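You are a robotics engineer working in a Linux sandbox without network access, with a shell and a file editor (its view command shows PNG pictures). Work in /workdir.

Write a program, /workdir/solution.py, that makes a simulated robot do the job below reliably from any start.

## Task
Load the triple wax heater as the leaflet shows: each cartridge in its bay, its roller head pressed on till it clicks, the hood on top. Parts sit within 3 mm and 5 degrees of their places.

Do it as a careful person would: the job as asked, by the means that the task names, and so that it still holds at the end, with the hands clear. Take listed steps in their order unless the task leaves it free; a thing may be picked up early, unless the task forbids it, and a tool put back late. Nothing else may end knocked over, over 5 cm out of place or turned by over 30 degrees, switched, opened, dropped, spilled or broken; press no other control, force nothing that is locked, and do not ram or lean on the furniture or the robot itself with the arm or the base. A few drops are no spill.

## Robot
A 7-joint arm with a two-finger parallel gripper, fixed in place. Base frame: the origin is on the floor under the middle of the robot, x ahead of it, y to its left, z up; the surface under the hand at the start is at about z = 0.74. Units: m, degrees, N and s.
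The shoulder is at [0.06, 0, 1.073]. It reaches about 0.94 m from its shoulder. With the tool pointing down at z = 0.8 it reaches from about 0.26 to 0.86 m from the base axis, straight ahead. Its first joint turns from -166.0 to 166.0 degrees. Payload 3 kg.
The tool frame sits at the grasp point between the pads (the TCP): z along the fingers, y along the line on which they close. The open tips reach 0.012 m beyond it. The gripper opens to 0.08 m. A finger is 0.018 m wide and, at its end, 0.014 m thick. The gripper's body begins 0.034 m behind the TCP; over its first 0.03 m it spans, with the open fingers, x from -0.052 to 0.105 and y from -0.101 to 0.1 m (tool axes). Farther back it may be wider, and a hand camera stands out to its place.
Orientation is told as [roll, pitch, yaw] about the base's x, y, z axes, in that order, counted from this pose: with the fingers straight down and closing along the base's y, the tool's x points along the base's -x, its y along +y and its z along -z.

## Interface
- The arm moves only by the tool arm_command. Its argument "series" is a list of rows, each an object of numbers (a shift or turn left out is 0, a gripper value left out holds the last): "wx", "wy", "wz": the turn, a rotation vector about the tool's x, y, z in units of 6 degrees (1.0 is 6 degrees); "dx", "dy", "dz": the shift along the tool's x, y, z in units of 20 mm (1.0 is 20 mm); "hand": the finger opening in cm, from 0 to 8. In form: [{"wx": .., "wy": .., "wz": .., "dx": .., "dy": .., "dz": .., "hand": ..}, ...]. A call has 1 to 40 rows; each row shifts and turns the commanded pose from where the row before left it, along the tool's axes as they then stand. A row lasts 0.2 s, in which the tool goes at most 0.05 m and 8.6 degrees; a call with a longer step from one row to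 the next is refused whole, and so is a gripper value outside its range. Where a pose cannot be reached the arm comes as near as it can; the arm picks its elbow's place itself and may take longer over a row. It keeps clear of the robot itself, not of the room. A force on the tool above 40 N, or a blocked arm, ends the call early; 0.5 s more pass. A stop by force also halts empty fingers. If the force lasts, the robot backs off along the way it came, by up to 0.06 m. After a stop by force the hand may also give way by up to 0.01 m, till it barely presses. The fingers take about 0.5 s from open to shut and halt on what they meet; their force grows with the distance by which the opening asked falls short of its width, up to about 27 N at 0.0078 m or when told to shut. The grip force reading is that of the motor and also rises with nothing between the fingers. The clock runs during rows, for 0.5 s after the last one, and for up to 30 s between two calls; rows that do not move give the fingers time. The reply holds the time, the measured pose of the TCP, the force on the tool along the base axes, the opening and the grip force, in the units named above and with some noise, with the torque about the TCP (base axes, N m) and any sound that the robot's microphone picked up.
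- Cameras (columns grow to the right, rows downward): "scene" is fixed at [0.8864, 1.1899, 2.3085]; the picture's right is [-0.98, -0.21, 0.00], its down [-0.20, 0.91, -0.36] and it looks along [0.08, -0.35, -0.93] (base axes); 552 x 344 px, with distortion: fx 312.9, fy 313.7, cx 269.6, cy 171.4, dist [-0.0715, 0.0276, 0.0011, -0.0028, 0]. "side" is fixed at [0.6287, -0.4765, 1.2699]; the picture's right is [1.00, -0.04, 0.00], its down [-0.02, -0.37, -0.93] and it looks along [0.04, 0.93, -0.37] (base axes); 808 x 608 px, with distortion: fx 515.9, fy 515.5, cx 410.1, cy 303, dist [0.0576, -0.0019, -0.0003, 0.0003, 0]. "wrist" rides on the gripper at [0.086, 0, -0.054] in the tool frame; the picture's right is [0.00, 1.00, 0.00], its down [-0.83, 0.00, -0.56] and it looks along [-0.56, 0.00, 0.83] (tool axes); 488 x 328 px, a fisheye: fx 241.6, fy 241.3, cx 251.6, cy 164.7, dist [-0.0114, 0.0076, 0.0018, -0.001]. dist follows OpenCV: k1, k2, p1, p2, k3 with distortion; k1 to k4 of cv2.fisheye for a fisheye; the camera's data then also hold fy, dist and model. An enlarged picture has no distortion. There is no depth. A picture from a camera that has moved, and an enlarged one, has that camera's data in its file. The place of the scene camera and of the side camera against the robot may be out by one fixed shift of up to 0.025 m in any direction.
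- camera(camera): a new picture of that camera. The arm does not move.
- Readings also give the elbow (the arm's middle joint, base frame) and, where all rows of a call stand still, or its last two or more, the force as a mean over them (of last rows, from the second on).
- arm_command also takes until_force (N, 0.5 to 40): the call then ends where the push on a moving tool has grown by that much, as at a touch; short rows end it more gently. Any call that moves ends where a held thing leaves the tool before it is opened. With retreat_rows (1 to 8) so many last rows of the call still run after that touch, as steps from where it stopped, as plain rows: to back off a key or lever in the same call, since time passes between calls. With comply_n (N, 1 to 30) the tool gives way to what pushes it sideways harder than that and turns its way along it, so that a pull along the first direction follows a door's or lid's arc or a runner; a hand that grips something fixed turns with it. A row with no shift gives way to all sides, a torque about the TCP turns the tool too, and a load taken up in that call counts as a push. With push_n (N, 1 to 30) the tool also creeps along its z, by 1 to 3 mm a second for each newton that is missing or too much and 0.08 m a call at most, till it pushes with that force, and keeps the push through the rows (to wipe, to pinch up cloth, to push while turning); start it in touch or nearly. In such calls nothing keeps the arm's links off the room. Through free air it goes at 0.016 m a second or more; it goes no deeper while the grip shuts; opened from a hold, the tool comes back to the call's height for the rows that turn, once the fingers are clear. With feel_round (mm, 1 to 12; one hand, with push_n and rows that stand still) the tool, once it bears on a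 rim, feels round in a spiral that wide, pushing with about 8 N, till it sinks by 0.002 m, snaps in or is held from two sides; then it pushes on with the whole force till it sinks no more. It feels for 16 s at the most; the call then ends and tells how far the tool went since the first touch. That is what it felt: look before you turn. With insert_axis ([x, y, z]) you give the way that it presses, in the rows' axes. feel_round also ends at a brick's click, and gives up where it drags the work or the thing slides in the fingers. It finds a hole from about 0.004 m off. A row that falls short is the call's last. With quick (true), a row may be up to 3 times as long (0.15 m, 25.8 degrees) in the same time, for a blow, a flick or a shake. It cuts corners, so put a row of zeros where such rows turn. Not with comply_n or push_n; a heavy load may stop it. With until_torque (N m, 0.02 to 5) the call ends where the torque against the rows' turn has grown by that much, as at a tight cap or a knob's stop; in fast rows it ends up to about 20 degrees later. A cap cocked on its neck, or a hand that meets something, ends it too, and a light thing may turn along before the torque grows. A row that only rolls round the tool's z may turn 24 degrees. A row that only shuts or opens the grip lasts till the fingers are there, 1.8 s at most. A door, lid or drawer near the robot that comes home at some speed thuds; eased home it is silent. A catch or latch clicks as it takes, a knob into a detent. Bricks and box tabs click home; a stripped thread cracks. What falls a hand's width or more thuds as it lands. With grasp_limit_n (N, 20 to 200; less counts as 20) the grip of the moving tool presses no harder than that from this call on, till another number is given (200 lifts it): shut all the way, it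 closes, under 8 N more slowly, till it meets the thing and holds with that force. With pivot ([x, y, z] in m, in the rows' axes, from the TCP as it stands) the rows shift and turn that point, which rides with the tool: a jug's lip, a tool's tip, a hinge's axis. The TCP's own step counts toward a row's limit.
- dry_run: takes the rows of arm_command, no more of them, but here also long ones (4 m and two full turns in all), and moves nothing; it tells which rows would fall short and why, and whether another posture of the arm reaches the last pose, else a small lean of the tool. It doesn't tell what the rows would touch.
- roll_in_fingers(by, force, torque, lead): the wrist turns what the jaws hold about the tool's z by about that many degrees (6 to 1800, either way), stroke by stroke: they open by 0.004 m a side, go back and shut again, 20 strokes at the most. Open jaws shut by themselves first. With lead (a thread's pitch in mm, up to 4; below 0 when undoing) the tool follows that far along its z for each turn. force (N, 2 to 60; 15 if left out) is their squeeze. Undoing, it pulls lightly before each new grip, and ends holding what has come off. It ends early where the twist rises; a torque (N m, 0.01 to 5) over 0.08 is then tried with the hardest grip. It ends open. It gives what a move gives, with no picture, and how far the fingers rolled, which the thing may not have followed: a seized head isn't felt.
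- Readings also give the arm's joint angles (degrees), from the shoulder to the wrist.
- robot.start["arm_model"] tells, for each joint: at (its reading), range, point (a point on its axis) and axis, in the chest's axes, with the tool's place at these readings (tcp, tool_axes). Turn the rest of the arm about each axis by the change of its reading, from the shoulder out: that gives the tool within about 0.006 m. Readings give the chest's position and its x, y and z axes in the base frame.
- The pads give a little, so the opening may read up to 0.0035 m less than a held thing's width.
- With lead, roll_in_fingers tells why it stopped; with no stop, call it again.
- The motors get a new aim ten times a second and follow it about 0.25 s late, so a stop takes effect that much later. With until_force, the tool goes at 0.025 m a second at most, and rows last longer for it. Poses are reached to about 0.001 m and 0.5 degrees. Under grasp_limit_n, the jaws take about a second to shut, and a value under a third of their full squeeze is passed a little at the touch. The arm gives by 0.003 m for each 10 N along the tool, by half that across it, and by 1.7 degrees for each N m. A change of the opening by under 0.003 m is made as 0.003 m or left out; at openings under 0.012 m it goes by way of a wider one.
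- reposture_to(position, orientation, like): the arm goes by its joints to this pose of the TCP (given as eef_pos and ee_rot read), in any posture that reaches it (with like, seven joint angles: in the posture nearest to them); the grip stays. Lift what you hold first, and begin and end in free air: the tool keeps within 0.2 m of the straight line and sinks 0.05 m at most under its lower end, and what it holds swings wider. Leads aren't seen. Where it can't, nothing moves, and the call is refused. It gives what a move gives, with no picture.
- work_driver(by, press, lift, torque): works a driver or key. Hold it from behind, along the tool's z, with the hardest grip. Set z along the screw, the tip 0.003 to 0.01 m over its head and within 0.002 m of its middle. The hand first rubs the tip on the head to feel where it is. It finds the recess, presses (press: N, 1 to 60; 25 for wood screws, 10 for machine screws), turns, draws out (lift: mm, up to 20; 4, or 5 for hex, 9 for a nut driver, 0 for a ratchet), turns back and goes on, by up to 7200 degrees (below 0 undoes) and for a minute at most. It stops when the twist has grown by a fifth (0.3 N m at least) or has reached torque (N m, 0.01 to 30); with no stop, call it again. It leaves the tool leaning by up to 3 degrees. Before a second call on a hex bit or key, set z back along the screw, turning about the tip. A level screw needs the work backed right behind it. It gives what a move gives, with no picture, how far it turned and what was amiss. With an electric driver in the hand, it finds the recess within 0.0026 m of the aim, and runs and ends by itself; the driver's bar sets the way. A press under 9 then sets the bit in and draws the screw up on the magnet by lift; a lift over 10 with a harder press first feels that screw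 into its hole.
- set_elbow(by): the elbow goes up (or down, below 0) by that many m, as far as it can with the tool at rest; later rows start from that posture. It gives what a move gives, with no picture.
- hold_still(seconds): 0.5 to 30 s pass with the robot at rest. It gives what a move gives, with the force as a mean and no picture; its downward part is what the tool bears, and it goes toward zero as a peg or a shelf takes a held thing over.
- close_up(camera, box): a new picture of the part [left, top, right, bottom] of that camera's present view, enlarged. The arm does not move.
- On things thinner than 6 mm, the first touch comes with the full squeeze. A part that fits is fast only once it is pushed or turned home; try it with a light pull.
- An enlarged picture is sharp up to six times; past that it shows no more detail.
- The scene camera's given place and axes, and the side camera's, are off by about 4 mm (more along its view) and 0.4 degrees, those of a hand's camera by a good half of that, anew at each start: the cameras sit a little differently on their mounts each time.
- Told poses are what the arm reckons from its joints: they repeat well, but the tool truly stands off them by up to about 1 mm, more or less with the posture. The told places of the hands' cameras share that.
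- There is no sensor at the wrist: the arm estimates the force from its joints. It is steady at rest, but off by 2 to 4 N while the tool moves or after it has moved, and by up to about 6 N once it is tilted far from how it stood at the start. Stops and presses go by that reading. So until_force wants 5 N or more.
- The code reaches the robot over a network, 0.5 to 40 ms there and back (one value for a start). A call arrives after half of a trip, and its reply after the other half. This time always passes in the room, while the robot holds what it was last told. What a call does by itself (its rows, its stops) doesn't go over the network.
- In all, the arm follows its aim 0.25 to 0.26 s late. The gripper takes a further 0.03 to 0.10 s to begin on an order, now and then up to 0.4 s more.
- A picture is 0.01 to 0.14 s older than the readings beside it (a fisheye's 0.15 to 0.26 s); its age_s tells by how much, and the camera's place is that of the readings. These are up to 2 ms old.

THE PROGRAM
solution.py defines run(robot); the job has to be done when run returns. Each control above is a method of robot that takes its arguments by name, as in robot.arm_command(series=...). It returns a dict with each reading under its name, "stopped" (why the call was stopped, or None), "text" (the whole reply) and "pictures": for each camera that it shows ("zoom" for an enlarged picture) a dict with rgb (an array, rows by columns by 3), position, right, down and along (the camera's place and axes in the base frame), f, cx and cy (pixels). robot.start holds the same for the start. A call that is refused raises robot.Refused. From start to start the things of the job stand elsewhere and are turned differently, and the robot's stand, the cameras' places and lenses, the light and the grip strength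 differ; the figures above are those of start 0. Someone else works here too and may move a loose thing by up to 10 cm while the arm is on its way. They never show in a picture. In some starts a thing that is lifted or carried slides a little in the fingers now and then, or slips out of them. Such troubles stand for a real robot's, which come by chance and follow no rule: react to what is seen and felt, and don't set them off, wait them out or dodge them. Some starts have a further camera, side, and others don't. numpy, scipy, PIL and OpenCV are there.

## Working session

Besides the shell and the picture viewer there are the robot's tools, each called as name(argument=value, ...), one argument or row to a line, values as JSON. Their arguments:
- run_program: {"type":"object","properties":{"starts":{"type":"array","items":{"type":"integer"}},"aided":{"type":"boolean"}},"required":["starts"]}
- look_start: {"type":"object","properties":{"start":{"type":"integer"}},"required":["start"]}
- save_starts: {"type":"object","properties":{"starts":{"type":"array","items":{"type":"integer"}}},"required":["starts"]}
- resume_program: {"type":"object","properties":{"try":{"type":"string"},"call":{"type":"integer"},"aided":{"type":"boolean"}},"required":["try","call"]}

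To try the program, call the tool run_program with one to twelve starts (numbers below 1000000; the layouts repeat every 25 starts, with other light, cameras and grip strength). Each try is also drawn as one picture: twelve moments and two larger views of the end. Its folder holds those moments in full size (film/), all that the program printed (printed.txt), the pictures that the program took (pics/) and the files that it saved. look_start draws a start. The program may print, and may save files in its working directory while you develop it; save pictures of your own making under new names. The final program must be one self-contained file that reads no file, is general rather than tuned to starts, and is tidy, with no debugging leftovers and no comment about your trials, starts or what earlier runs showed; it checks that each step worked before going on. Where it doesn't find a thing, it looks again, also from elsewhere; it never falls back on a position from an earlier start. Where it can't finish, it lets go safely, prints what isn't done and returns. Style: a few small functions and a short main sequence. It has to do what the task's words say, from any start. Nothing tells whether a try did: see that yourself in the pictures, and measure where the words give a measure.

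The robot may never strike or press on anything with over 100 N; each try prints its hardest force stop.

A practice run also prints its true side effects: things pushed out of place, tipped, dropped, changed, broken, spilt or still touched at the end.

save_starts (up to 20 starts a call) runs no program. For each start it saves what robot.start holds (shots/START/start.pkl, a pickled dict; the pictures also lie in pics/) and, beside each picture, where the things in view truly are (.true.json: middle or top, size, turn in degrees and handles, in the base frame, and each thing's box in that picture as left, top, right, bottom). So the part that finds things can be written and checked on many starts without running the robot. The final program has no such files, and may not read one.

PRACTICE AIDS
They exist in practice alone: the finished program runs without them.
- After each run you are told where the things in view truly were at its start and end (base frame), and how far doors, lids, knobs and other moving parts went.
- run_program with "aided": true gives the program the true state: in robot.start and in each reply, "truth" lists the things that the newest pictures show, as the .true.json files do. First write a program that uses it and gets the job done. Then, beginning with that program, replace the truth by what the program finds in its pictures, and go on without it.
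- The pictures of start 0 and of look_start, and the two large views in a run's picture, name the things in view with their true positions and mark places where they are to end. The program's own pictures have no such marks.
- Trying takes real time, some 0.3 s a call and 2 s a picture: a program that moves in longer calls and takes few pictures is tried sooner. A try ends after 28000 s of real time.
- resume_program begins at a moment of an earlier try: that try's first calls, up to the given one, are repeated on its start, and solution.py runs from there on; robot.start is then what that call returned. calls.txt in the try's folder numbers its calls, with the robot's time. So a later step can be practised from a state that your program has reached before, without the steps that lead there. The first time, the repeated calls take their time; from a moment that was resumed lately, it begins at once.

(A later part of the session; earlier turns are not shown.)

```bash
cd /workdir && ls && wc -l src/*.py && cat build.sh
```

```text
az.py
build.sh
colours.npy
dev.py
explib.py
fits
harvest.py
kin.py
learn.py
lg.py
m1.py
m2.py
m3.py
m4.py
m5.py
meas.py
mo.py
mont.py
pics
rp.py
runs
shots
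show.sh
sidecam.pkl
solution.py
src
src_015
src_016
start0
surv.py
survey_collect.py
t1.py
t10.py
t11.py
t12.py
t13.py
t14.py
t15.py
t16.py
t17.py
t18.py
t2.py
t3.py
t4.py
t5.py
t6.py
t7.py
t8.py
t9.py
t_cal.py
t_cls.py
t_lf.py
t_mv.py
t_plan.py
t_see.py
t_top.py
t_w2.py
t_why.py
tab.py
v
  314 src/a_geo.py
  468 src/b_see.py
  294 src/c_plan.py
  488 src/d_act.py
   38 src/x_exp.py
   83 src/z_dbg.py
 1685 total
#!/bin/sh
# ./build.sh [dev]
cd /workdir; cat src/a_geo.py src/b_see.py src/c_plan.py src/d_act.py > solution.py
[ "$1" = dev ] && cat src/z_dbg.py >> solution.py
python3 -c "import ast;ast.parse(open('/workdir/solution.py').read())"; wc -l solution.py
```

```bash
cd /workdir && cat src/a_geo.py
```

```text
"""Load the triple wax heater: cartridges into their bays, roller heads onto them, the hood on top.

Things are found by fitting their shapes to pictures of the wrist camera. A part that lies, or that
cannot be taken where it is, is first stood up or set down on a free spot of the table.
Poses are 4 x 4 matrices in the base frame; lengths are in m, but shapes are given in mm.
"""
from contextlib import suppress
from dataclasses import dataclass, field
from functools import lru_cache
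from itertools import chain

import cv2
import numpy as np
from scipy import ndimage
from scipy.spatial.transform import Rotation

TABLE_Z, BOARD = 0.74, 0.009
SHOULDER = np.array([0.06, 0.0, 0.0])
UP = np.array([0.0, 0.0, 1.0])
RANDOM = np.random.default_rng(0)

# ---------------------------------------------------------------- poses


def frame(rotation=np.eye(3), position=(0, 0, 0)):
    rotation, position = np.asarray(rotation, float), np.asarray(position, float)
    pose = np.zeros(np.broadcast_shapes(rotation.shape[:-2], position.shape[:-1]) + (4, 4))
    pose[..., :3, :3], pose[..., :3, 3], pose[..., 3, 3] = rotation, position, 1
    return pose


def rotation(vector):
    vector = np.asarray(vector, float)
    return Rotation.from_rotvec(vector.reshape(-1, 3)).as_matrix().reshape(vector.shape[:-1] + (3, 3))


def rotation_vector(matrix):
    return Rotation.from_matrix(matrix.reshape(-1, 3, 3)).as_rotvec().reshape(matrix.shape[:-1])


def turn(axis, degrees):
    return frame(rotation(np.radians(degrees)[..., None] * np.eye(3)["xyz".index(axis)]))


def shift(x=0.0, y=0.0, z=0.0):
    return frame(position=np.stack(np.broadcast_arrays(x, y, z), -1))


def apply(pose, points):
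    return points @ np.swapaxes(pose[..., :3, :3], -1, -2) + pose[..., None, :3, 3]


def nudged(pose, step):
    """The pose shifted by step[:3] and turned in place by step[3:], both in base axes."""
    return frame(rotation(step[..., 3:]) @ pose[..., :3, :3], pose[..., :3, 3] + step[..., :3])


def difference(goal, pose):
    """The step that nudges pose onto goal."""
    twist = rotation_vector(goal[..., :3, :3] @ np.swapaxes(pose[..., :3, :3], -1, -2))
    return np.concatenate([goal[..., :3, 3] - pose[..., :3, 3], twist], -1)


def norm(vectors):
    return np.sqrt(np.einsum("...i,...i", vectors, vectors))


def unit(vectors):
    return vectors / (norm(vectors)[..., None] + 1e-12)


def azimuth(points):
    return np.degrees(np.arctan2(points[..., 1], points[..., 0] - SHOULDER[0]))


def tilt(pose):
    return np.degrees(np.arccos(np.clip(pose[..., 2, 2], -1, 1)))


inverse = np.linalg.inv
HAND_DOWN = turn("y", 180)

# ---------------------------------------------------------------- shapes

TABLE, WOOD, WHITE, HONEY, ROSE, ALOE, BLUE, PURPLE, TINT, DARK, UNSEEN = range(11)


class Piece:
    """A convex solid between two rings of points, swollen by a radius. Prints are not solid; unseen solids only block."""

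    def __init__(self, ring_a, ring_b, colour, radius=0.0, smooth=False, solid=True, place=np.eye(4)):
        local = np.vstack([ring_a, ring_b]) / 1000
        self.moved = lambda pose: Piece(ring_a, ring_b, colour, radius, smooth, solid, pose @ place)
        self.colour, self.radius, self.solid = colour, radius / 1000, solid
        self.box = place @ shift(*(local.max(0) + local.min(0)) / 2), np.ptp(local, axis=0) / 2 + self.radius
        self.corners = apply(place, local)
        a, b = np.split(self.corners, 2)
        here, ahead = np.arange(len(a)), np.roll(np.arange(len(a)), -1)
        caps = [np.cross(ring[1] - ring[0], ring[2] - ring[0]) for ring in (a, b)]
        normals, on_face = unit(np.vstack([np.cross(a[ahead] - a, b - a), *caps])), np.vstack([a, a[0], b[0]])
        self.normals = normals * np.sign(((on_face - self.corners.mean(0)) * normals).sum(1))[:, None]
        self.offsets = (self.normals * on_face).sum(1) + self.radius
        start, end = np.vstack([a, b, a]), np.vstack([a[ahead], b[ahead], b])
        faces = np.c_[np.tile(here, 3), np.r_[here * 0 + len(a), here * 0 + len(a) + 1, np.roll(here, 1)]]
        sharp = np.r_[np.ones(2 * len(a), bool), np.full(len(a), not smooth)] & (radius == 0)
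        counts = np.clip(np.round(47 * np.sqrt(norm(end - start)) - 1), 0, 0 if solid and colour == UNSEEN else 16).astype(int)
        edge = np.repeat(np.arange(len(counts)), counts)
        along = np.concatenate([(np.arange(count) + 1) / (count + 1) for count in counts])
        self.points = start[edge] + (end - start)[edge] * along[:, None]
        self.tangents, self.faces, self.sharp = unit(end - start)[edge], faces[edge], sharp[edge]

    def entry(self, eye, rays):
        """How far each ray from the eye runs before it enters the piece."""
        slope = self.normals @ rays.T
        cross = (self.offsets - self.normals @ eye)[:, None] / np.where(slope == 0, 1e-12, slope)
        first, last = np.where(slope < 0, cross, 0).max(0), np.where(slope >= 0, cross, np.inf).min(0)
        return np.where((first < last) & (first > 0.005), first, np.inf)

    def outline(self, eye):
        """Points and directions of the edges that can show from the eye."""
        front = (self.normals @ eye > self.offsets)[self.faces]
        shown = (front[:, 0] != front[:, 1]) | (front.all(1) & self.sharp)
        points, tangents = self.points[shown], self.tangents[shown]
        outward = unit(np.cross(tangents, points - eye))
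        outward *= np.sign((outward * self.normals[self.faces[shown]].sum(1)).sum(1))[:, None]
        return points + outward * self.radius, tangents


def oblong(length, width, z, x=0, y=0):
    return np.array([[x + a * length / 2, y + b * width / 2, z] for a, b in ((1, 1), (-1, 1), (-1, -1), (1, -1))])


def block(length, width, low, high, colour, radius=0.0, x=0, y=0, **more):
    length, width = length - 2 * radius, width - 2 * radius
    return Piece(oblong(length, width, low + radius, x, y), oblong(length, width, high - radius, x, y),
                 colour, radius, **more)


def pillar(length, width, corner, low, high, colour, radius=0.0, **more):
    """An upright block with round corners; a cylinder where the corners meet."""
    angles = np.radians(np.arange(16) * 22.5 + 11.25)
    ring = np.repeat(oblong(length - 2 * corner, width - 2 * corner, 0), 4, 0)
    ring += (corner - radius) * 1.01 * np.c_[np.cos(angles), np.sin(angles), 0 * angles]
    return Piece(ring + UP * (low + radius), ring + UP * (high - radius), colour, radius, smooth=True, **more)


def printed(length, width, low, high, colour, x=0, y=0):
    return block(length, width, low, high, colour, x=x, y=y, solid=False)


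class Shape:
    """Pieces round an origin at the bottom middle, with x along the length.

    rests: the attitudes in which it can lie (none: flat on the table). swing: how far it may face away from the robot.
    """

    def __init__(self, pieces, colours=(), rests=(), swing=180):
        self.pieces, self.colours, self.rests, self.swing = pieces, colours, np.array(rests), swing
        solids = [piece for piece in pieces if piece.solid]
        self.boxes = np.array([piece.box[0] for piece in solids]), np.array([piece.box[1] for piece in solids])
        self.corners = np.vstack([piece.corners for piece in solids])
        self.swell = np.concatenate([np.full(len(piece.corners), piece.radius) for piece in solids])
        self.middle = (self.corners.max(0) + self.corners.min(0)) / 2
        self.radius = (norm(self.corners - self.middle) + self.swell).max()
        self.flat = len(rests) == 0

    def lowest(self, pose):
        return (apply(pose, self.corners)[..., 2] - self.swell).min(-1)

    def centre(self, pose):
        return pose[..., :3, :3] @ self.middle + pose[..., :3, 3]

    def cast(self, pose, eye, rays):
        """Distance to the first surface on each ray, and that surface's colour."""
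        depth, colour = np.full(len(rays), np.inf, np.float32), np.full(len(rays), UNSEEN, np.uint8)
        offset = self.centre(pose) - eye
        near = np.flatnonzero((rays @ offset) ** 2 > offset @ offset - (self.radius + 0.005) ** 2)
        eye, rays = (eye - pose[:3, 3]) @ pose[:3, :3], rays[near] @ pose[:3, :3]
        for piece in self.pieces:
            entry = piece.entry(eye, rays)
            closer = entry < depth[near]
            depth[near[closer]], colour[near[closer]] = entry[closer], piece.colour
        return depth, colour


def cartridge_shape(colour):
    pieces = [block(56, 25, 0, 98, colour, 3), block(46, 17, 93, 108, colour, 1.5)]
    pieces += [printed(44, 0.2, 73, 93, WHITE, y=side * 12.5) for side in (-1, 1)]
    return Shape(pieces, [colour], [turn("x", 0), turn("x", 90), turn("y", 90), turn("x", 75), turn("x", 105)])


def head_shape(colour, width):
    pieces = [block(54, 24, 0, 16, colour, 1.5), Piece(oblong(52, 22, 16), oblong(width + 6, 15, 27), colour),
              pillar(11, 11, 5.5, -width / 2, width / 2, WHITE, place=shift(z=0.0295) @ turn("y", 90)),
              printed(46.6, 17.6, -0.1, 0.1, colour)]
    pieces += [block(3, 12, 25, 34, colour, 1, x=side * (width / 2 + 1.5)) for side in (-1, 1)]
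    return Shape(pieces, [colour], [turn("x", 0), turn("x", 90), turn("x", 110), turn("x", 130), turn("y", 90)])


def heater_shape():
    pieces = [pillar(239, 80, 16, 1.5, 80, WHITE, 7), block(208, 42, 77, 85, ROSE, 1.5),
              printed(208, 42, 80.1, 80.3, ROSE), printed(200, 0.2, 10, 66, ROSE, y=-40)]
    for x, colour in zip(BAY_X, (HONEY, ROSE, ALOE)):
        pieces += [printed(56.8, 25.8, 84.9, 85.1, UNSEEN, x), printed(57, 0.2, 31, 62, WHITE, x, -40.1),
                   printed(48, 0.2, 50, 59, colour, x, -40.2)]
    return Shape(pieces, [ROSE, WHITE])


def hood_shape():
    pieces = [block(216, 49.5, 1, 78, TINT, 1), pillar(14, 14, 7, 78, 84, ROSE), pillar(20, 20, 10, 83, 96, ROSE, 1.2)]
    return Shape(pieces, [ROSE, TINT], [turn("x", 0), turn("x", 0), turn("x", 90)])


def leaflet_shape():
    leaning, foot = shift(y=-0.0965) @ turn("x", -27), np.array([[0, 4, 5], [0, 4, 190], [0, 172, 88]])
    return Shape([block(420, 3, 0, 297, WHITE, y=1.5, place=leaning),
                  Piece(foot - [200, 0, 0], foot + [200, 0, 0], WHITE, place=leaning)], [WHITE], swing=50)


def board_shape(width, ribs=()):
    pieces = [pillar(250, width, 9, 0, 9, WOOD)] + [block(40, 4, 9, 25, UNSEEN, x=x, y=y) for x in ribs for y in (-16, 16)]
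    return Shape(pieces, [WOOD])


@lru_cache(None)
def hand_shape(opening_mm):
    """Fingers (the first six pieces), palm, camera and wrist, in the tool frame."""
    pieces = [block(length, thick, low, high, UNSEEN, y=side * (opening_mm + thick) / 2) for side in (-1, 1)
              for length, thick, low, high in ((18, 14.6, -6, 12.2), (20, 21, -20, -6), (22, 27, -35, -20))]
    pieces += [block(40, 200, -60, -34, UNSEEN), block(60, 204, -103, -60, UNSEEN),
               block(32, 34, -81, -45, UNSEEN, x=-36), block(60, 24, -80, -62, UNSEEN, x=55),
               block(25, 25, -12.5, 12.5, UNSEEN, place=shift(0.0925, 0, -0.0655) @ turn("y", -34.3)),
               block(92, 140, -150, -103, UNSEEN, y=-25)]
    return Shape(pieces)


# ---------------------------------------------------------------- things and how they are held

BAY_X = (-66, 0, 66)


@dataclass(eq=False)
class Grip:
    """Poses of the hand in a part's frame that close on one width (mm), and what speaks against each."""
    width: float
    grasps: np.ndarray
    costs: np.ndarray


def grip(width, axes, points, backs, cost=0.0):
    """All grasps round the closing axes (the y of these turns) at the points (mm), first ones and deep ones cheapest."""
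    axes, points = np.reshape(axes, (-1, 4, 4)), np.array(points) / 1000
    point, axis, lean, back = (index.ravel() for index in np.meshgrid(
        range(len(points)), range(len(axes)), np.arange(-180, 180, 3), backs))
    grasps = frame(position=points[point]) @ axes[axis] @ HAND_DOWN @ turn("y", lean) @ shift(z=-back / 1000)
    return Grip(width, grasps, cost + 0.2 * point + (back / max(backs)) ** 2)


@dataclass(eq=False)
class Thing:
    name: str
    shape: Shape
    pose: np.ndarray = None
    views: list = field(default_factory=list)
    quality: tuple = (0, 0)

    @property
    def centre(self):
        return self.shape.centre(self.pose)


@dataclass(eq=False)
class Part(Thing):
    """A thing to install. It is pushed down by depth (m) into its seat on the heater, with force (N) at the most.

    bite: how far down it has to be to count as started. stands: attitudes in which it may be let go on the table,
    each with its cost. mishaps: poses of the hand that failed.
    """
    seat: np.ndarray = None
    depth: float = 0.0
    bite: float = 0.0
    force: float = 0.0
    grips: tuple = ()
    stands: tuple = ()
    moved: bool = False
    mishaps: list = field(default_factory=list)


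ACROSS, ENDWISE = turn("z", [0, 180]), turn("z", [90, 270])
UPRIGHT, LYING, AS_IT_IS = 4, 18, 40


def cartridge_part(name, colour, bay_x):
    points = [(0, 0, z) for z in (89, 80, 65, 50)]
    grips = grip(25, ACROSS, points + [(x, 0, 80) for x in (-14, 14)], (0, 6)), grip(56, ENDWISE, points, (0, 3, 6, 9), 0.5)
    stands = [(np.eye(4), UPRIGHT)] + [(turn(axis, angle), LYING) for axis in "xy" for angle in (-90, 90)]
    return Part(f"{name} cartridge", cartridge_shape(colour), seat=shift(bay_x / 1000, 0, 0.015), depth=0.07,
                bite=0.01, force=30, grips=grips, stands=stands)


def head_part(name, colour, width, bay_x):
    grips = (grip(24, ACROSS, [(0, 0, 14.5), (-14, 0, 13), (14, 0, 13)], (0, 2, 4)),
             grip(54, ENDWISE, [(0, 0, 10), (0, 0, 14)], (3, 5, 7, 9, 11), 1),
             grip(35, turn("x", 90) @ ACROSS, [(0, 0, 17.5)], (2, 4, 6), 3))
    stands = [(turn("x", angle), UPRIGHT + (angle / 10) ** 2) for angle in range(-27, 28, 3)]
    stands += [(turn("x", angle), LYING) for angle in (-100, 100)]
    return Part(f"{name} head", head_shape(colour, width), seat=shift(bay_x / 1000, 0, 0.113), depth=0.01,
                bite=0.0025, force=30, grips=grips, stands=stands)


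def hood_part():
    grips = [grip(20, turn("z", np.arange(0, 360, 15)), [(0, 0, 93)], (0, 2, 4))]
    return Part("hood", hood_shape(), seat=shift(z=0.077), depth=0.007, bite=0.0045, force=7, grips=grips,
                stands=[(np.eye(4), UPRIGHT)])
```

```bash
cd /workdir && cat src/b_see.py
```

```text
# ---------------------------------------------------------------- pictures

PAD_OUTLINE = np.array([[8.5, 39, 10.3], [8.5, 49.6, 10.3], [8.5, 49.6, -3.7], [8.5, 39, -14]])
TABLE_HUE = np.array([0.85, 1.0, 0.87])
SHADES = {
    TABLE: [(99, 121, 103), (122, 148, 130), (133, 160, 140), (160, 192, 170), (169, 196, 175)],
    WOOD: [(75, 54, 23), (129, 116, 78), (162, 154, 113), (195, 187, 141), (255, 254, 206)],
    WHITE: [(117, 117, 120), (214, 214, 215), (234, 235, 235), (254, 255, 253)],
    HONEY: [(169, 126, 12), (194, 153, 34), (236, 184, 87), (241, 213, 128)],
    ROSE: [(132, 77, 74), (183, 116, 124), (233, 163, 180), (245, 195, 211), (255, 220, 238)],
    ALOE: [(58, 114, 44), (96, 159, 83), (139, 195, 134), (180, 195, 149)],
    BLUE: [(16, 64, 113), (63, 128, 204), (105, 156, 215)],
    PURPLE: [(40, 9, 74), (96, 68, 148), (172, 142, 194)],
    TINT: [(131, 121, 114), (142, 143, 125), (163, 110, 90), (190, 135, 118), (202, 187, 176)],
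    DARK: [(20, 20, 20), (40, 38, 36)],
}


def colour_features(rgb):
    red, green, blue = np.moveaxis(np.asarray(rgb, np.float32), -1, 0)
    bright = np.maximum(np.maximum(red, green), blue) + 30
    return np.stack([(red - (green + blue) / 2) / bright, 0.866 * (green - blue) / bright, 0.12 * np.log(bright)], -1)


def classify(rgb):
    """The colour whose shade is nearest, for each pixel."""
    shades = colour_features([shade for group in SHADES.values() for shade in group])
    names = np.array([colour for colour, group in SHADES.items() for _ in group], np.uint8)
    return names[(colour_features(rgb) @ shades.T - (shades ** 2).sum(1) / 2).argmax(-1)]


def evidence_table():
    """How much seeing one colour (column) speaks for a surface of another (row)."""
    table = np.zeros((UNSEEN + 1, UNSEEN + 1), np.float32)
    table[:UNSEEN, [TABLE, WOOD]] = -1
    table[range(DARK), range(DARK)] = 1
    table[WHITE, TINT] = table[TINT, WHITE] = table[TINT, ROSE] = 0.4
    table[TINT, WOOD], table[HONEY, WOOD] = -0.5, 0.2
    return table


EVIDENCE = evidence_table()


def table_pixels(rgb):
    red, green, blue = np.moveaxis(cv2.GaussianBlur(rgb, (0, 0), 1.5) + 4.0, -1, 0)
    return (green > 1.06 * red) & (green > 1.02 * blue) & (green < 250)


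def straightened(picture):
    """A fisheye picture as a pinhole picture: pixels, which of them hold something, and their centre."""
    lens = np.array([[picture["f"], 0, picture["cx"]], [0, picture["fy"], picture["cy"]], [0, 0, 1]])
    pinhole = np.array([[picture["f"], 0, 380], [0, picture["f"], 230], [0, 0, 1]])
    u, v = cv2.fisheye.initUndistortRectifyMap(lens, np.array(picture["dist"]), np.eye(3), pinhole, (760, 460), cv2.CV_32F)
    height, width = picture["rgb"].shape[:2]
    filled = (u > 1) & (v > 1) & (u < width - 2) & (v < height - 2)
    return cv2.remap(picture["rgb"], u, v, cv2.INTER_CUBIC), filled, pinhole[:2, 2]


def camera_pose(picture):
    axes = np.c_[picture["right"], picture["down"], picture["along"]]
    return frame(Rotation.from_matrix(axes).as_matrix(), picture["position"])


def nearest_edge(image, pixels, along, reach):
    """Whether there is an edge across from each pixel within its reach, and where."""
    across, steps = along[:, ::-1] * [-1, 1], np.linspace(-1, 1, 25)
    line = pixels[:, None] + across[:, None] * (reach[:, None] * steps)[..., None]
    gap = (across * np.maximum(reach / 12, 0.7)[:, None])[:, None]

    def sample(spots):
        return sum(cv2.remap(image, np.float32(spots + side * along[:, None]), None, cv2.INTER_LINEAR,
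                             borderMode=cv2.BORDER_REPLICATE) for side in (-1, 1)) / 2

    step = norm(np.atleast_3d(sample(line + gap) - sample(line - gap)))
    peaks = (step[:, 1:-1] >= step[:, 2:]) & (step[:, 1:-1] > step[:, :-2]) & (step[:, 1:-1] > 2)
    score = peaks * np.minimum(step[:, 1:-1], 14) * np.exp(-steps[1:-1] ** 2)
    rows, best = np.arange(len(step)), score.argmax(1) + 1
    before, peak, after = step[rows, best - 1], step[rows, best], step[rows, best + 1]
    offset = steps[best] + (before - after) / np.minimum(before - 2 * peak + after, -1e-6) / 24
    return score.max(1) > 0, pixels + across * (offset * reach)[:, None]


class View:
    """A picture of the wrist camera, with each pixel's colour named and the hand as it then stood."""

    def __init__(self, picture, hand, scene):
        self.told, self.hand, self.scene, self.f = camera_pose(picture), hand, scene, picture["f"]
        rgb, filled, self.centre = picture["rgb"], True, np.array([picture["cx"], picture["cy"]])
        self.wide = picture.get("model") == "fisheye"
        if self.wide:
            rgb, filled, self.centre = straightened(picture)
        self.size, self.stride = np.array(rgb.shape[1::-1]), 2 if self.wide else 3
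        rgb = cv2.GaussianBlur(rgb.astype(np.float32), (0, 0), 0.6 if self.wide else 1.0)
        self.lab = cv2.cvtColor(rgb / 255, cv2.COLOR_RGB2Lab) * np.float32([1, 1.5, 1.5])
        self.colours = np.where(filled, classify((rgb * scene.balance).clip(0, 255)), UNSEEN).astype(np.uint8)
        self.table = cv2.GaussianBlur(cv2.medianBlur(np.uint8(self.colours == TABLE), 3) * np.float32(20), (0, 0), 1)
        v, u = np.mgrid[:self.size[1]:self.stride, :self.size[0]:self.stride]
        self.grid, self.grid_shape = unit(np.dstack([u - self.centre[0], v - self.centre[1], u * 0 + self.f])), u.shape
        self.seen, self.casts = self.colours[v, u].ravel(), {}

    @property
    def pose(self):
        return self.told @ self.scene.mount

    def project(self, points):
        """Pixels of points, their distances, and whether they fall in the picture."""
        pose = self.pose
        local = (points - pose[:3, 3]) @ pose[:3, :3]
        pixels = local[..., :2] * (self.f / np.maximum(local[..., 2:], 1e-3)) + self.centre
        inside = (pixels > 1) & (pixels < self.size - 4)
        return pixels, norm(local), inside[..., 0] & inside[..., 1]

    def cast(self, thing, pose):
        return thing.shape.cast(pose, self.pose[:3, 3], self.grid.reshape(-1, 3) @ self.pose[:3, :3].T)

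    def backdrop(self, without=None):
        """Depth and colour that the hand and the known things, bar one, give to each cell of the grid."""
        depth, colour = np.full(len(self.seen), np.inf, np.float32), np.full(len(self.seen), TABLE, np.uint8)
        for thing in [self.hand] + self.scene.known(without):
            if thing not in self.casts or self.casts[thing][0] is not thing.pose:
                self.casts[thing] = (thing.pose, *self.cast(thing, thing.pose))
            _, its_depth, its_colour = self.casts[thing]
            depth, colour = np.minimum(depth, its_depth), np.where(its_depth < depth, its_colour, colour)
        return depth, colour

    def votes(self, thing, colour):
        """For each cell: how much it speaks for (+) or against (-) that colour, and how far the sight is free."""
        depth, expected = self.backdrop(thing)
        opaque = np.isfinite(depth) & (expected != TINT) & (expected != UNSEEN)
        votes = np.where(opaque & (self.seen == expected) & (expected != colour), -0.7, EVIDENCE[colour, self.seen])
        lookalike = np.isfinite(depth) & (EVIDENCE[colour, expected] > 0.3) | (expected == UNSEEN)
        lookalike = ndimage.binary_dilation(lookalike.reshape(self.grid_shape), iterations=1 + self.wide)
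        return np.where(lookalike.ravel(), votes.clip(None, 0), votes), depth

    def voter(self, thing, colour):
        """A function that gives this view's votes on points in space."""
        votes, depth = self.votes(thing, colour)

        def at(points):
            pixels, distance, inside = self.project(points)
            cells = (pixels / self.stride + 0.5).astype(int)
            cells = np.where(inside, cells[..., 1] * self.grid_shape[1] + cells[..., 0], 0)
            return votes[cells] * (inside & (distance < depth[cells] + 0.003))
        return at

    def spill(self, thing, spot):
        """A function that gives the share of the thing's colour round a spot which poses leave uncovered."""
        shape, (centre, distance, _) = thing.shape, self.project(spot)
        own = ndimage.binary_opening((self.votes(thing, shape.colours[-1])[0] > 0.9).reshape(self.grid_shape))
        open_table = ndimage.binary_opening((self.seen == TABLE).reshape(self.grid_shape))
        own &= ndimage.binary_dilation(open_table, iterations=2) if shape.flat else ~ndimage.binary_erosion(own, iterations=2)
        pixels, scale = np.argwhere(own)[:, ::-1] * self.stride, self.f / distance
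        pixels = RANDOM.permutation(pixels[norm(pixels - centre) < 1.4 * shape.radius * scale])[:60]
        directions = turn("z", np.arange(0, 360, 22.5))[:, 0, :2].T

        def share(poses):
            corners = self.project(apply(poses, shape.corners))[0].swapaxes(0, 1)
            outline = (corners @ directions).max(0).T + shape.swell.max() * scale
            beyond = (np.float32(pixels @ directions).T[:, None] - np.float32(outline)[..., None]).max(0) / scale
            return (beyond / (0.003 + shape.radius / 20)).clip(0, 1).sum(1) / (len(pixels) + 5)
        return share

    def edges(self, thing, pose, reach):
        """Visible edge points of a thing, and the planes through the eye in which the picture has edges near them."""
        eye = self.pose[:3, 3]
        local_eye = (eye - pose[:3, 3]) @ pose[:3, :3]
        outlines = [piece.outline(local_eye) for piece in thing.shape.pieces]
        owner = np.repeat(np.arange(len(outlines)), [len(points) for points, _ in outlines])
        local, tangents = (np.vstack(part) for part in zip(*outlines))
        points = apply(pose, local)
        pixels, distance, shown = self.project(points)
        rays = unit(points - eye)
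        for other, its_pose in [(thing, pose)] + [(t, t.pose) for t in [self.hand] + self.scene.known(thing)]:
            offset = other.shape.centre(its_pose) - eye
            in_line = (rays @ offset) ** 2 > offset @ offset - other.shape.radius ** 2
            if (in_line & shown & (distance > norm(offset) - other.shape.radius)).any():
                its_eye, its_rays = (eye - its_pose[:3, 3]) @ its_pose[:3, :3], rays @ its_pose[:3, :3]
                for index, piece in enumerate(other.shape.pieces):
                    if piece.solid and piece.colour != TINT:
                        shown &= (piece.entry(its_eye, its_rays) > distance - 0.001) | ((owner == index) & (other is thing))
        shown[shown] = self.colours[pixels[shown, 1].astype(int), pixels[shown, 0].astype(int)] != UNSEEN
        if not shown.any():
            return np.zeros((0, 3)), np.zeros((0, 3)), np.zeros(0, bool)
        return self.paired(points[shown], tangents[shown] @ pose[:3, :3].T, reach, self.lab if reach < 0.01 else self.table)

    def pad_edges(self, reach):
        """The like for the black pads of the wide open fingers."""
        sides = [apply(self.hand.pose, PAD_OUTLINE * [1, side, 1] / 1000) for side in (-1, 1)]
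        lines = [np.linspace(a, b, 9) for corners in sides for a, b in zip(corners, corners[1:])]
        points, tangents = np.vstack([line[2:-2] for line in lines]), np.vstack([np.diff(line, axis=0)[3:] for line in lines])
        return self.paired(points, unit(tangents), reach, self.lab[..., 0].clip(None, 50))

    def paired(self, points, tangents, reach, image):
        pixels, distance, _ = self.project(points)
        along = unit(self.project(points + 1e-4 * tangents)[0] - pixels)
        found, hits = nearest_edge(image, pixels, along, np.maximum(reach * self.f / distance, 2))
        planes = np.cross(np.c_[hits - self.centre, np.full(len(hits), self.f)], np.c_[along, np.zeros(len(hits))])
        return points, unit(planes) @ self.pose[:3, :3].T, found


# ---------------------------------------------------------------- fitting shapes to pictures

FREE = np.array([0.02, 0.02, 0.02, 0.5, 0.5, 0.5])
ON_TABLE = np.array([0.02, 0.02, 0.0002, 0.001, 0.001, 0.5])
ROUGHLY = np.array([0.005, 0.005, 0.005, 0.03, 0.03, 0.03])
RESTING = np.array([0.005, 0.005, 0.0001, 0.001, 0.001, 0.05])
IN_FINGERS = np.array([0.005, 0.001, 0.005, 0.02, 0.1, 0.005])
BY_KNOB = np.array([0.005, 0.001, 0.005, 0.02, 0.1, 0.05])
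UNTURNED = np.array([0.003, 0.001, 0.003, 0.002, 0.002, 0.005])
IN_SEAT = np.array([0.00005, 0.00005, 0.004, 0.0003, 0.0003, 0.0003])
MOUNT_ERROR = np.array([0.0025, 0.0025, 0.004, 0.005, 0.005, 0.005])


def edge_terms(edges, view, reach, pose, moved=np.eye(4)):
    """Weighted distances of points (once moved) from their edges, and their slopes by their thing's pose and the camera's."""
    points, planes, found = edges
    eye, axes = view.pose[:3, 3], view.pose[:3, :3]
    weight = found / np.sqrt(1 + (3 * (planes * (points - eye)).sum(1) / reach) ** 2) / 0.001
    points = apply(moved, points)
    by_pose = np.c_[planes, np.cross(points - pose[:3, 3], planes)]
    by_camera = -np.c_[planes @ axes, np.cross(points - eye, planes) @ axes]
    return (planes * (points - eye)).sum(1) * weight, by_pose * weight[:, None], by_camera * weight[:, None]


def tether(pose, pivot, spread):
    """The stiffness that ties a pose to where it is, by a spread along and round the axes of the pivot's frame."""
    lever = np.cross(np.eye(3), pivot[:3, 3] - pose[:3, 3]).T
    return np.kron(np.eye(2), pivot[:3, :3].T) @ np.block([[np.eye(3), lever], [0 * lever, np.eye(3)]]) / spread[:, None]


def refine(thing, pose, views, reaches, stiffness=None):
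    """The pose whose edges fit the views best, held near the given one by a stiffness. Reaches are in mm."""
    anchor = levelled(pose) if thing.shape.flat and stiffness is None else pose
    if stiffness is None:
        stiffness = np.diag(1 / (ON_TABLE if thing.shape.flat else FREE))
    for reach in np.array(reaches) / 1000:
        terms = [edge_terms(view.edges(thing, pose, reach), view, reach, pose) for view in views]
        errors = np.concatenate([term[0] for term in terms] + [stiffness @ difference(pose, anchor)])
        slopes = np.vstack([term[1] for term in terms] + [stiffness])
        pose = nudged(pose, -np.linalg.lstsq(slopes, errors, rcond=None)[0])
    return pose


def levelled(pose):
    """The pose stood flat on the table."""
    return shift(*pose[:2, 3], TABLE_Z) @ turn("z", np.degrees(np.arctan2(pose[1, 0], pose[0, 0])))


def match(thing, pose, views):
    """How well a pose explains the views, by colour and by edges (1 is perfect)."""
    agreed = counted = 0
    fits = [np.zeros(0)]
    for view in views:
        depth, expected = view.backdrop(thing)
        its_depth, its_colour = view.cast(thing, pose)
        hit = (its_depth < depth) & (its_colour != UNSEEN) & (view.seen != UNSEEN)
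        around = ndimage.binary_dilation(hit.reshape(view.grid_shape), iterations=4).ravel() & ~np.isfinite(its_depth)
        spilt = around & (view.seen == thing.shape.colours[-1]) & (expected != view.seen) & (expected != UNSEEN)
        area = (view.stride * norm(thing.shape.centre(pose) - view.pose[:3, 3]) / view.f) ** 2
        votes = np.where(view.seen == thing.shape.colours[-1], 1, EVIDENCE[its_colour, view.seen])
        agreed, counted = agreed + votes[hit].sum() * area, counted + (hit.sum() + spilt.sum()) * area
        points, planes, found = view.edges(thing, pose, 0.002)
        error = (planes * (points - view.pose[:3, 3])).sum(1)
        fits.append(found * np.exp(-(error / (0.002 if view.wide else 0.001)) ** 2))
    fits = np.concatenate(fits)
    return agreed / (counted + 0.3 * thing.shape.radius ** 2), fits.sum() / (len(fits) + 5)


def calibrate(scene, things, wide_views=()):
    """Fit the wrist camera's place on its mount together with the poses of things seen from several sides.

    With whole pictures it is also held to the finger pads that they show; without, it may still be far out."""
    for reach in (0.003, 0.003, 0.002, 0.0015):
        spreads = np.concatenate([MOUNT_ERROR] + [ON_TABLE if thing.shape.flat else FREE for thing in things])
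        errors = [difference(scene.mount, np.eye(4))]
        errors += [difference(thing.pose, levelled(thing.pose)) * thing.shape.flat for thing in things]
        errors, slopes = [np.concatenate(errors) / spreads], [np.diag(1 / spreads)]
        for view in wide_views:
            error, _, by_camera = edge_terms(view.pad_edges(reach), view, reach, view.hand.pose)
            errors.append(8 * error)
            slopes.append(8 * np.pad(by_camera, ((0, 0), (0, len(spreads) - 6))))
        for index, thing in enumerate(things, 1):
            for view in thing.views:
                seen_at = best_in_view(thing, view) if reach > 0.002 and not wide_views else thing.pose
                edges, moved = view.edges(thing, seen_at, reach), thing.pose @ inverse(seen_at)
                error, by_pose, by_camera = edge_terms(edges, view, reach, thing.pose, moved)
                errors.append(error)
                slopes.append(np.zeros((len(error), len(spreads))))
                slopes[-1][:, :6], slopes[-1][:, 6 * index:6 * index + 6] = by_camera, by_pose
        steps = -np.linalg.lstsq(np.vstack(slopes), np.concatenate(errors), rcond=None)[0].reshape(-1, 6)
        scene.mount = nudged(scene.mount, steps[0])
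        for thing, step in zip(things, steps[1:]):
            thing.pose = nudged(thing.pose, step)


def best_in_view(thing, view, scatter=0.006):
    """The best fit to one view alone, sought from several sides of the known pose."""
    poses = [refine(thing, shift(*step * scatter) @ thing.pose, [view], (6, 4, 3, 2, 1.5), np.diag(1 / ROUGHLY))
             for step in np.array([[0, 0, 0], [1, 0, 0], [-1, 0, 0], [0, 1, 0], [0, -1, 0]])]
    return max(poses, key=lambda pose: sum(match(thing, pose, [view])))


@lru_cache(None)
def probes(shape, colour):
    """Points just inside the pieces of one colour, and points just outside the shape's pieces of that colour."""
    pieces = [piece for piece in shape.pieces if piece.solid and piece.colour == colour]
    corners = np.vstack([piece.corners for piece in pieces])
    margin = np.clip(0.1 * np.ptp(corners, axis=0).max(), 0.006, 0.015)
    points = RANDOM.uniform(corners.min(0) - 2 * margin, corners.max(0) + 2 * margin, (30000, 3))
    outside = np.min([(points @ piece.normals.T - piece.offsets).max(1) for piece in pieces], 0)
    return points[(outside < 0) & (outside > -margin / 2)][:150], points[(outside > margin / 4) & (outside < margin)][:150]


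def hull(thing, colour, views):
    """A function that is positive at points where all views allow that colour."""
    voters = [view.voter(thing, colour) for view in views]

    def at(points):
        votes = np.array([voter(points) for voter in voters])
        return (votes.mean(0) + votes.min(0).clip(None, 0)).clip(-1, 1) * (points[..., 2] > TABLE_Z - 0.002)
    return at


def likely_spots(thing, views, count=3):
    """The middles of the largest patches of a thing's first colour above the table."""
    shape, cell = thing.shape, 0.008
    inside = probes(shape, shape.colours[0])[0]
    heights = np.percentile(inside[:, 2], [20, 50, 80]) if shape.flat else np.arange(0.008, 0.14, 0.012)
    axes = [np.arange(-0.3, 1.1, cell), np.arange(-0.8, 1.1, cell), TABLE_Z + heights]
    points = np.stack(np.meshgrid(*axes, indexing="ij"), -1)
    over_table = views[0].scene.inset(points[:, :, 0]) > 0
    filled = np.zeros(points.shape[:3])
    filled[over_table] = hull(thing, shape.colours[0], views)(points[over_table]).clip(0) ** 2
    size = inside.std(0).mean() / cell
    filled, spots = ndimage.gaussian_filter(filled, [size, size, 1], mode="constant"), []
    while len(spots) < count and filled.max() > 0:
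        spots.append(points[np.unravel_index(filled.argmax(), filled.shape)])
        filled[norm(points - spots[-1]) < 3 * size * cell + 0.02] = 0
    return spots


def distinct(shape, poses, count):
    """The first few of the poses that are not alike."""
    kept, left = [], np.ones(len(poses), bool)
    while left.any() and len(kept) < count:
        pose = poses[left.argmax()]
        kept.append(pose)
        left &= ((norm(shape.centre(poses) - shape.centre(pose)) > shape.radius / 4)
                 | (poses[:, :3, 2] @ pose[:3, 2] < 0.94) | (abs(poses[:, :3, 0] @ pose[:3, 0]) < 0.96)
                 | (shape.flat & (poses[:, :3, 0] @ pose[:3, 0] < 0)))
    return np.array(kept)


def propose(thing, views, spot, count):
    """Distinct poses near a spot that fit the thing's colours best: a random search, narrowed by steps."""
    shape = thing.shape
    hulls = [(hull(thing, colour, views), *probes(shape, colour)) for colour in shape.colours]
    spills = [view.spill(thing, spot) for view in views if thing is not view.scene.heater]

    def best(poses, number, skip):
        poses = shift(z=TABLE_Z - (poses[:, 2, 3] if shape.flat else shape.lowest(poses).clip(None, TABLE_Z))) @ poses
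        score = sum(at(apply(poses, inner[::skip])).mean(1) - 0.5 * at(apply(poses, outer[::skip])).clip(0).mean(1)
                    for at, inner, outer in hulls) - 4 * sum(spill(poses) for spill in spills) / len(views)
        return distinct(shape, poses[np.argsort(-score)], number)

    poses = turn("z", azimuth(spot) - 90 + RANDOM.uniform(-shape.swing, shape.swing, 2500))
    if not shape.flat:
        poses = poses @ RANDOM.choice(shape.rests, len(poses))
    inside = hulls[0][1]
    scatter = RANDOM.normal(0, inside.std(0).mean() / (2 if shape.flat else 3), (len(poses), 3))
    poses[:, :3, 3] = spot + scatter - poses[:, :3, :3] @ inside.mean(0)
    poses = best(poses, 3 * count + 10, 4)
    mobility = np.array([1, 1, 0, 0, 0, 1] if shape.flat else [1] * 6) * np.repeat([min(shape.radius / 10, 0.012), 0.1], 3)
    for scale, number in zip((1, 0.8, 0.6, 0.45, 0.3, 0.2), np.geomspace(2 * count + 6, count, 6)):
        steps = RANDOM.normal(0, scale, (len(poses), 24, 6)) * mobility
        steps[:, 0] = 0
        poses = nudged((poses @ shift(*inside.mean(0)))[:, None], steps) @ shift(*-inside.mean(0))
        poses = best(poses.reshape(-1, 4, 4), round(number), 2)
    return poses


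def fitted(thing, pose, views, stiffness=None):
    """The refined pose and its match."""
    reaches = (40, 30, 20, 12, 5, 3) if thing in views[0].scene.fixtures else (8, 5, 4, 3, 2, 1.5)
    pose = refine(thing, pose, views, reaches, stiffness)
    return pose, match(thing, pose, views)


def merit(fit):
    """Among poses that lie close together, edges tell more than colours."""
    return 0.5 * fit[1][0] + fit[1][1]


def improved(thing, pose, views, jolts, stiffness=None):
    """The fit from a pose, or a clearly better one from a jolted pose; jolts are tried until the edges match well."""
    size = thing.shape.radius
    loose = tether(pose, frame(position=thing.shape.centre(pose)), (0.003 + size / 25) / np.repeat([1, 0.7 * size], 3))
    best = first = fitted(thing, pose, views, stiffness)
    for count in range(jolts):
        if best[1][1] < 0.88:
            jolt = np.linalg.solve(loose if stiffness is None else stiffness, RANDOM.normal(size=6))
            other = fitted(thing, nudged(pose if count % 2 else best[0], jolt), views, stiffness)
            best = other if merit(other) > max(merit(best), merit(first) + 0.03) else best
    return best


def find(thing, views, spots, effort, jolts=0):
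    """The pose near the spots that matches the views best, and its match. Stops early at a fine match."""
    best = None, (-1, 0)
    for pose in (pose for spot in spots for pose in propose(thing, views, spot, effort)):
        best = max(best, fitted(thing, pose, views), key=lambda result: sum(result[1]))
        if sum(best[1]) > (1.35 if views[0].wide else 1.6):
            break
    return best if best[0] is None else improved(thing, best[0], views, jolts)


def label_side(heater):
    """From -1 to 1: how clearly the views show the heater's label where its pose has it, not on the other side."""
    votes = []
    for view in heater.views:
        (depth, colour), (_, turned) = (view.cast(heater, heater.pose @ turn("z", angle)) for angle in (0, 180))
        telling = ((colour == WHITE) != (turned == WHITE)) & (depth < view.backdrop(heater)[0])
        votes.append(np.where((view.seen == WHITE) == (colour == WHITE), 1, -1)[telling])
    votes = np.concatenate(votes)
    return votes.sum() / (len(votes) + 50)


class Scene:
    """What is known of the table and the things on it."""

    def __init__(self):
        self.heater, self.hood = Thing("heater", heater_shape()), hood_part()
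        self.cartridges = list(map(cartridge_part, ("honey", "rose", "aloe"), (HONEY, ROSE, ALOE), BAY_X))
        self.heads = list(map(head_part, ("wide", "narrow", "medium"), (WHITE, PURPLE, BLUE), (46, 14, 28), BAY_X))
        self.fixtures = [Thing("leaflet", leaflet_shape()), Thing("roller board", board_shape(160)),
                         Thing("cartridge board", board_shape(80, (-86, 0, 86)))]
        self.things = [self.heater, *self.fixtures, *self.cartridges, self.hood, *self.heads[::-1]]
        self.mount, self.balance, self.outline, self.calibrated, self.in_doubt = np.eye(4), None, None, False, True

    def known(self, without=None):
        return [thing for thing in self.things if thing.pose is not None and thing is not without]

    def mount_on_heater(self, part):
        """From now on the part counts as a piece of the heater."""
        pieces = self.heater.shape.pieces + [piece.moved(part.seat) for piece in part.shape.pieces]
        self.heater.shape = Shape(pieces, self.heater.shape.colours)
        self.things.remove(part)

    def set_balance(self, rgb):
        shade = np.median(rgb[table_pixels(rgb)], 0)
        self.balance = TABLE_HUE / shade / (TABLE_HUE / shade).min()

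    def map_table(self, views):
        """The table's outline: the convex hull of the largest patch that all views show in its colour."""
        points = np.stack(np.meshgrid(np.arange(-0.4, 1.2, 0.01), np.arange(-0.9, 1.2, 0.01), [TABLE_Z]), -1)[:, :, 0]
        votes = np.array([view.voter(None, TABLE)(points) for view in views])
        patches, _ = ndimage.label(ndimage.binary_opening((votes.max(0) > 0) & (votes.min(0) >= 0), iterations=2))
        largest = points[patches == np.bincount(patches.ravel())[1:].argmax() + 1]
        self.outline = cv2.convexHull(largest[:, :2].astype(np.float32))[:, 0]

    def inset(self, points):
        """How far inside the table's outline points lie."""
        sides = unit(np.roll(self.outline, -1, 0) - self.outline)
        inward = sides[:, ::-1] * [-1, 1]
        return (points[..., :2] @ inward.T - (self.outline * inward).sum(1)).min(-1)
```

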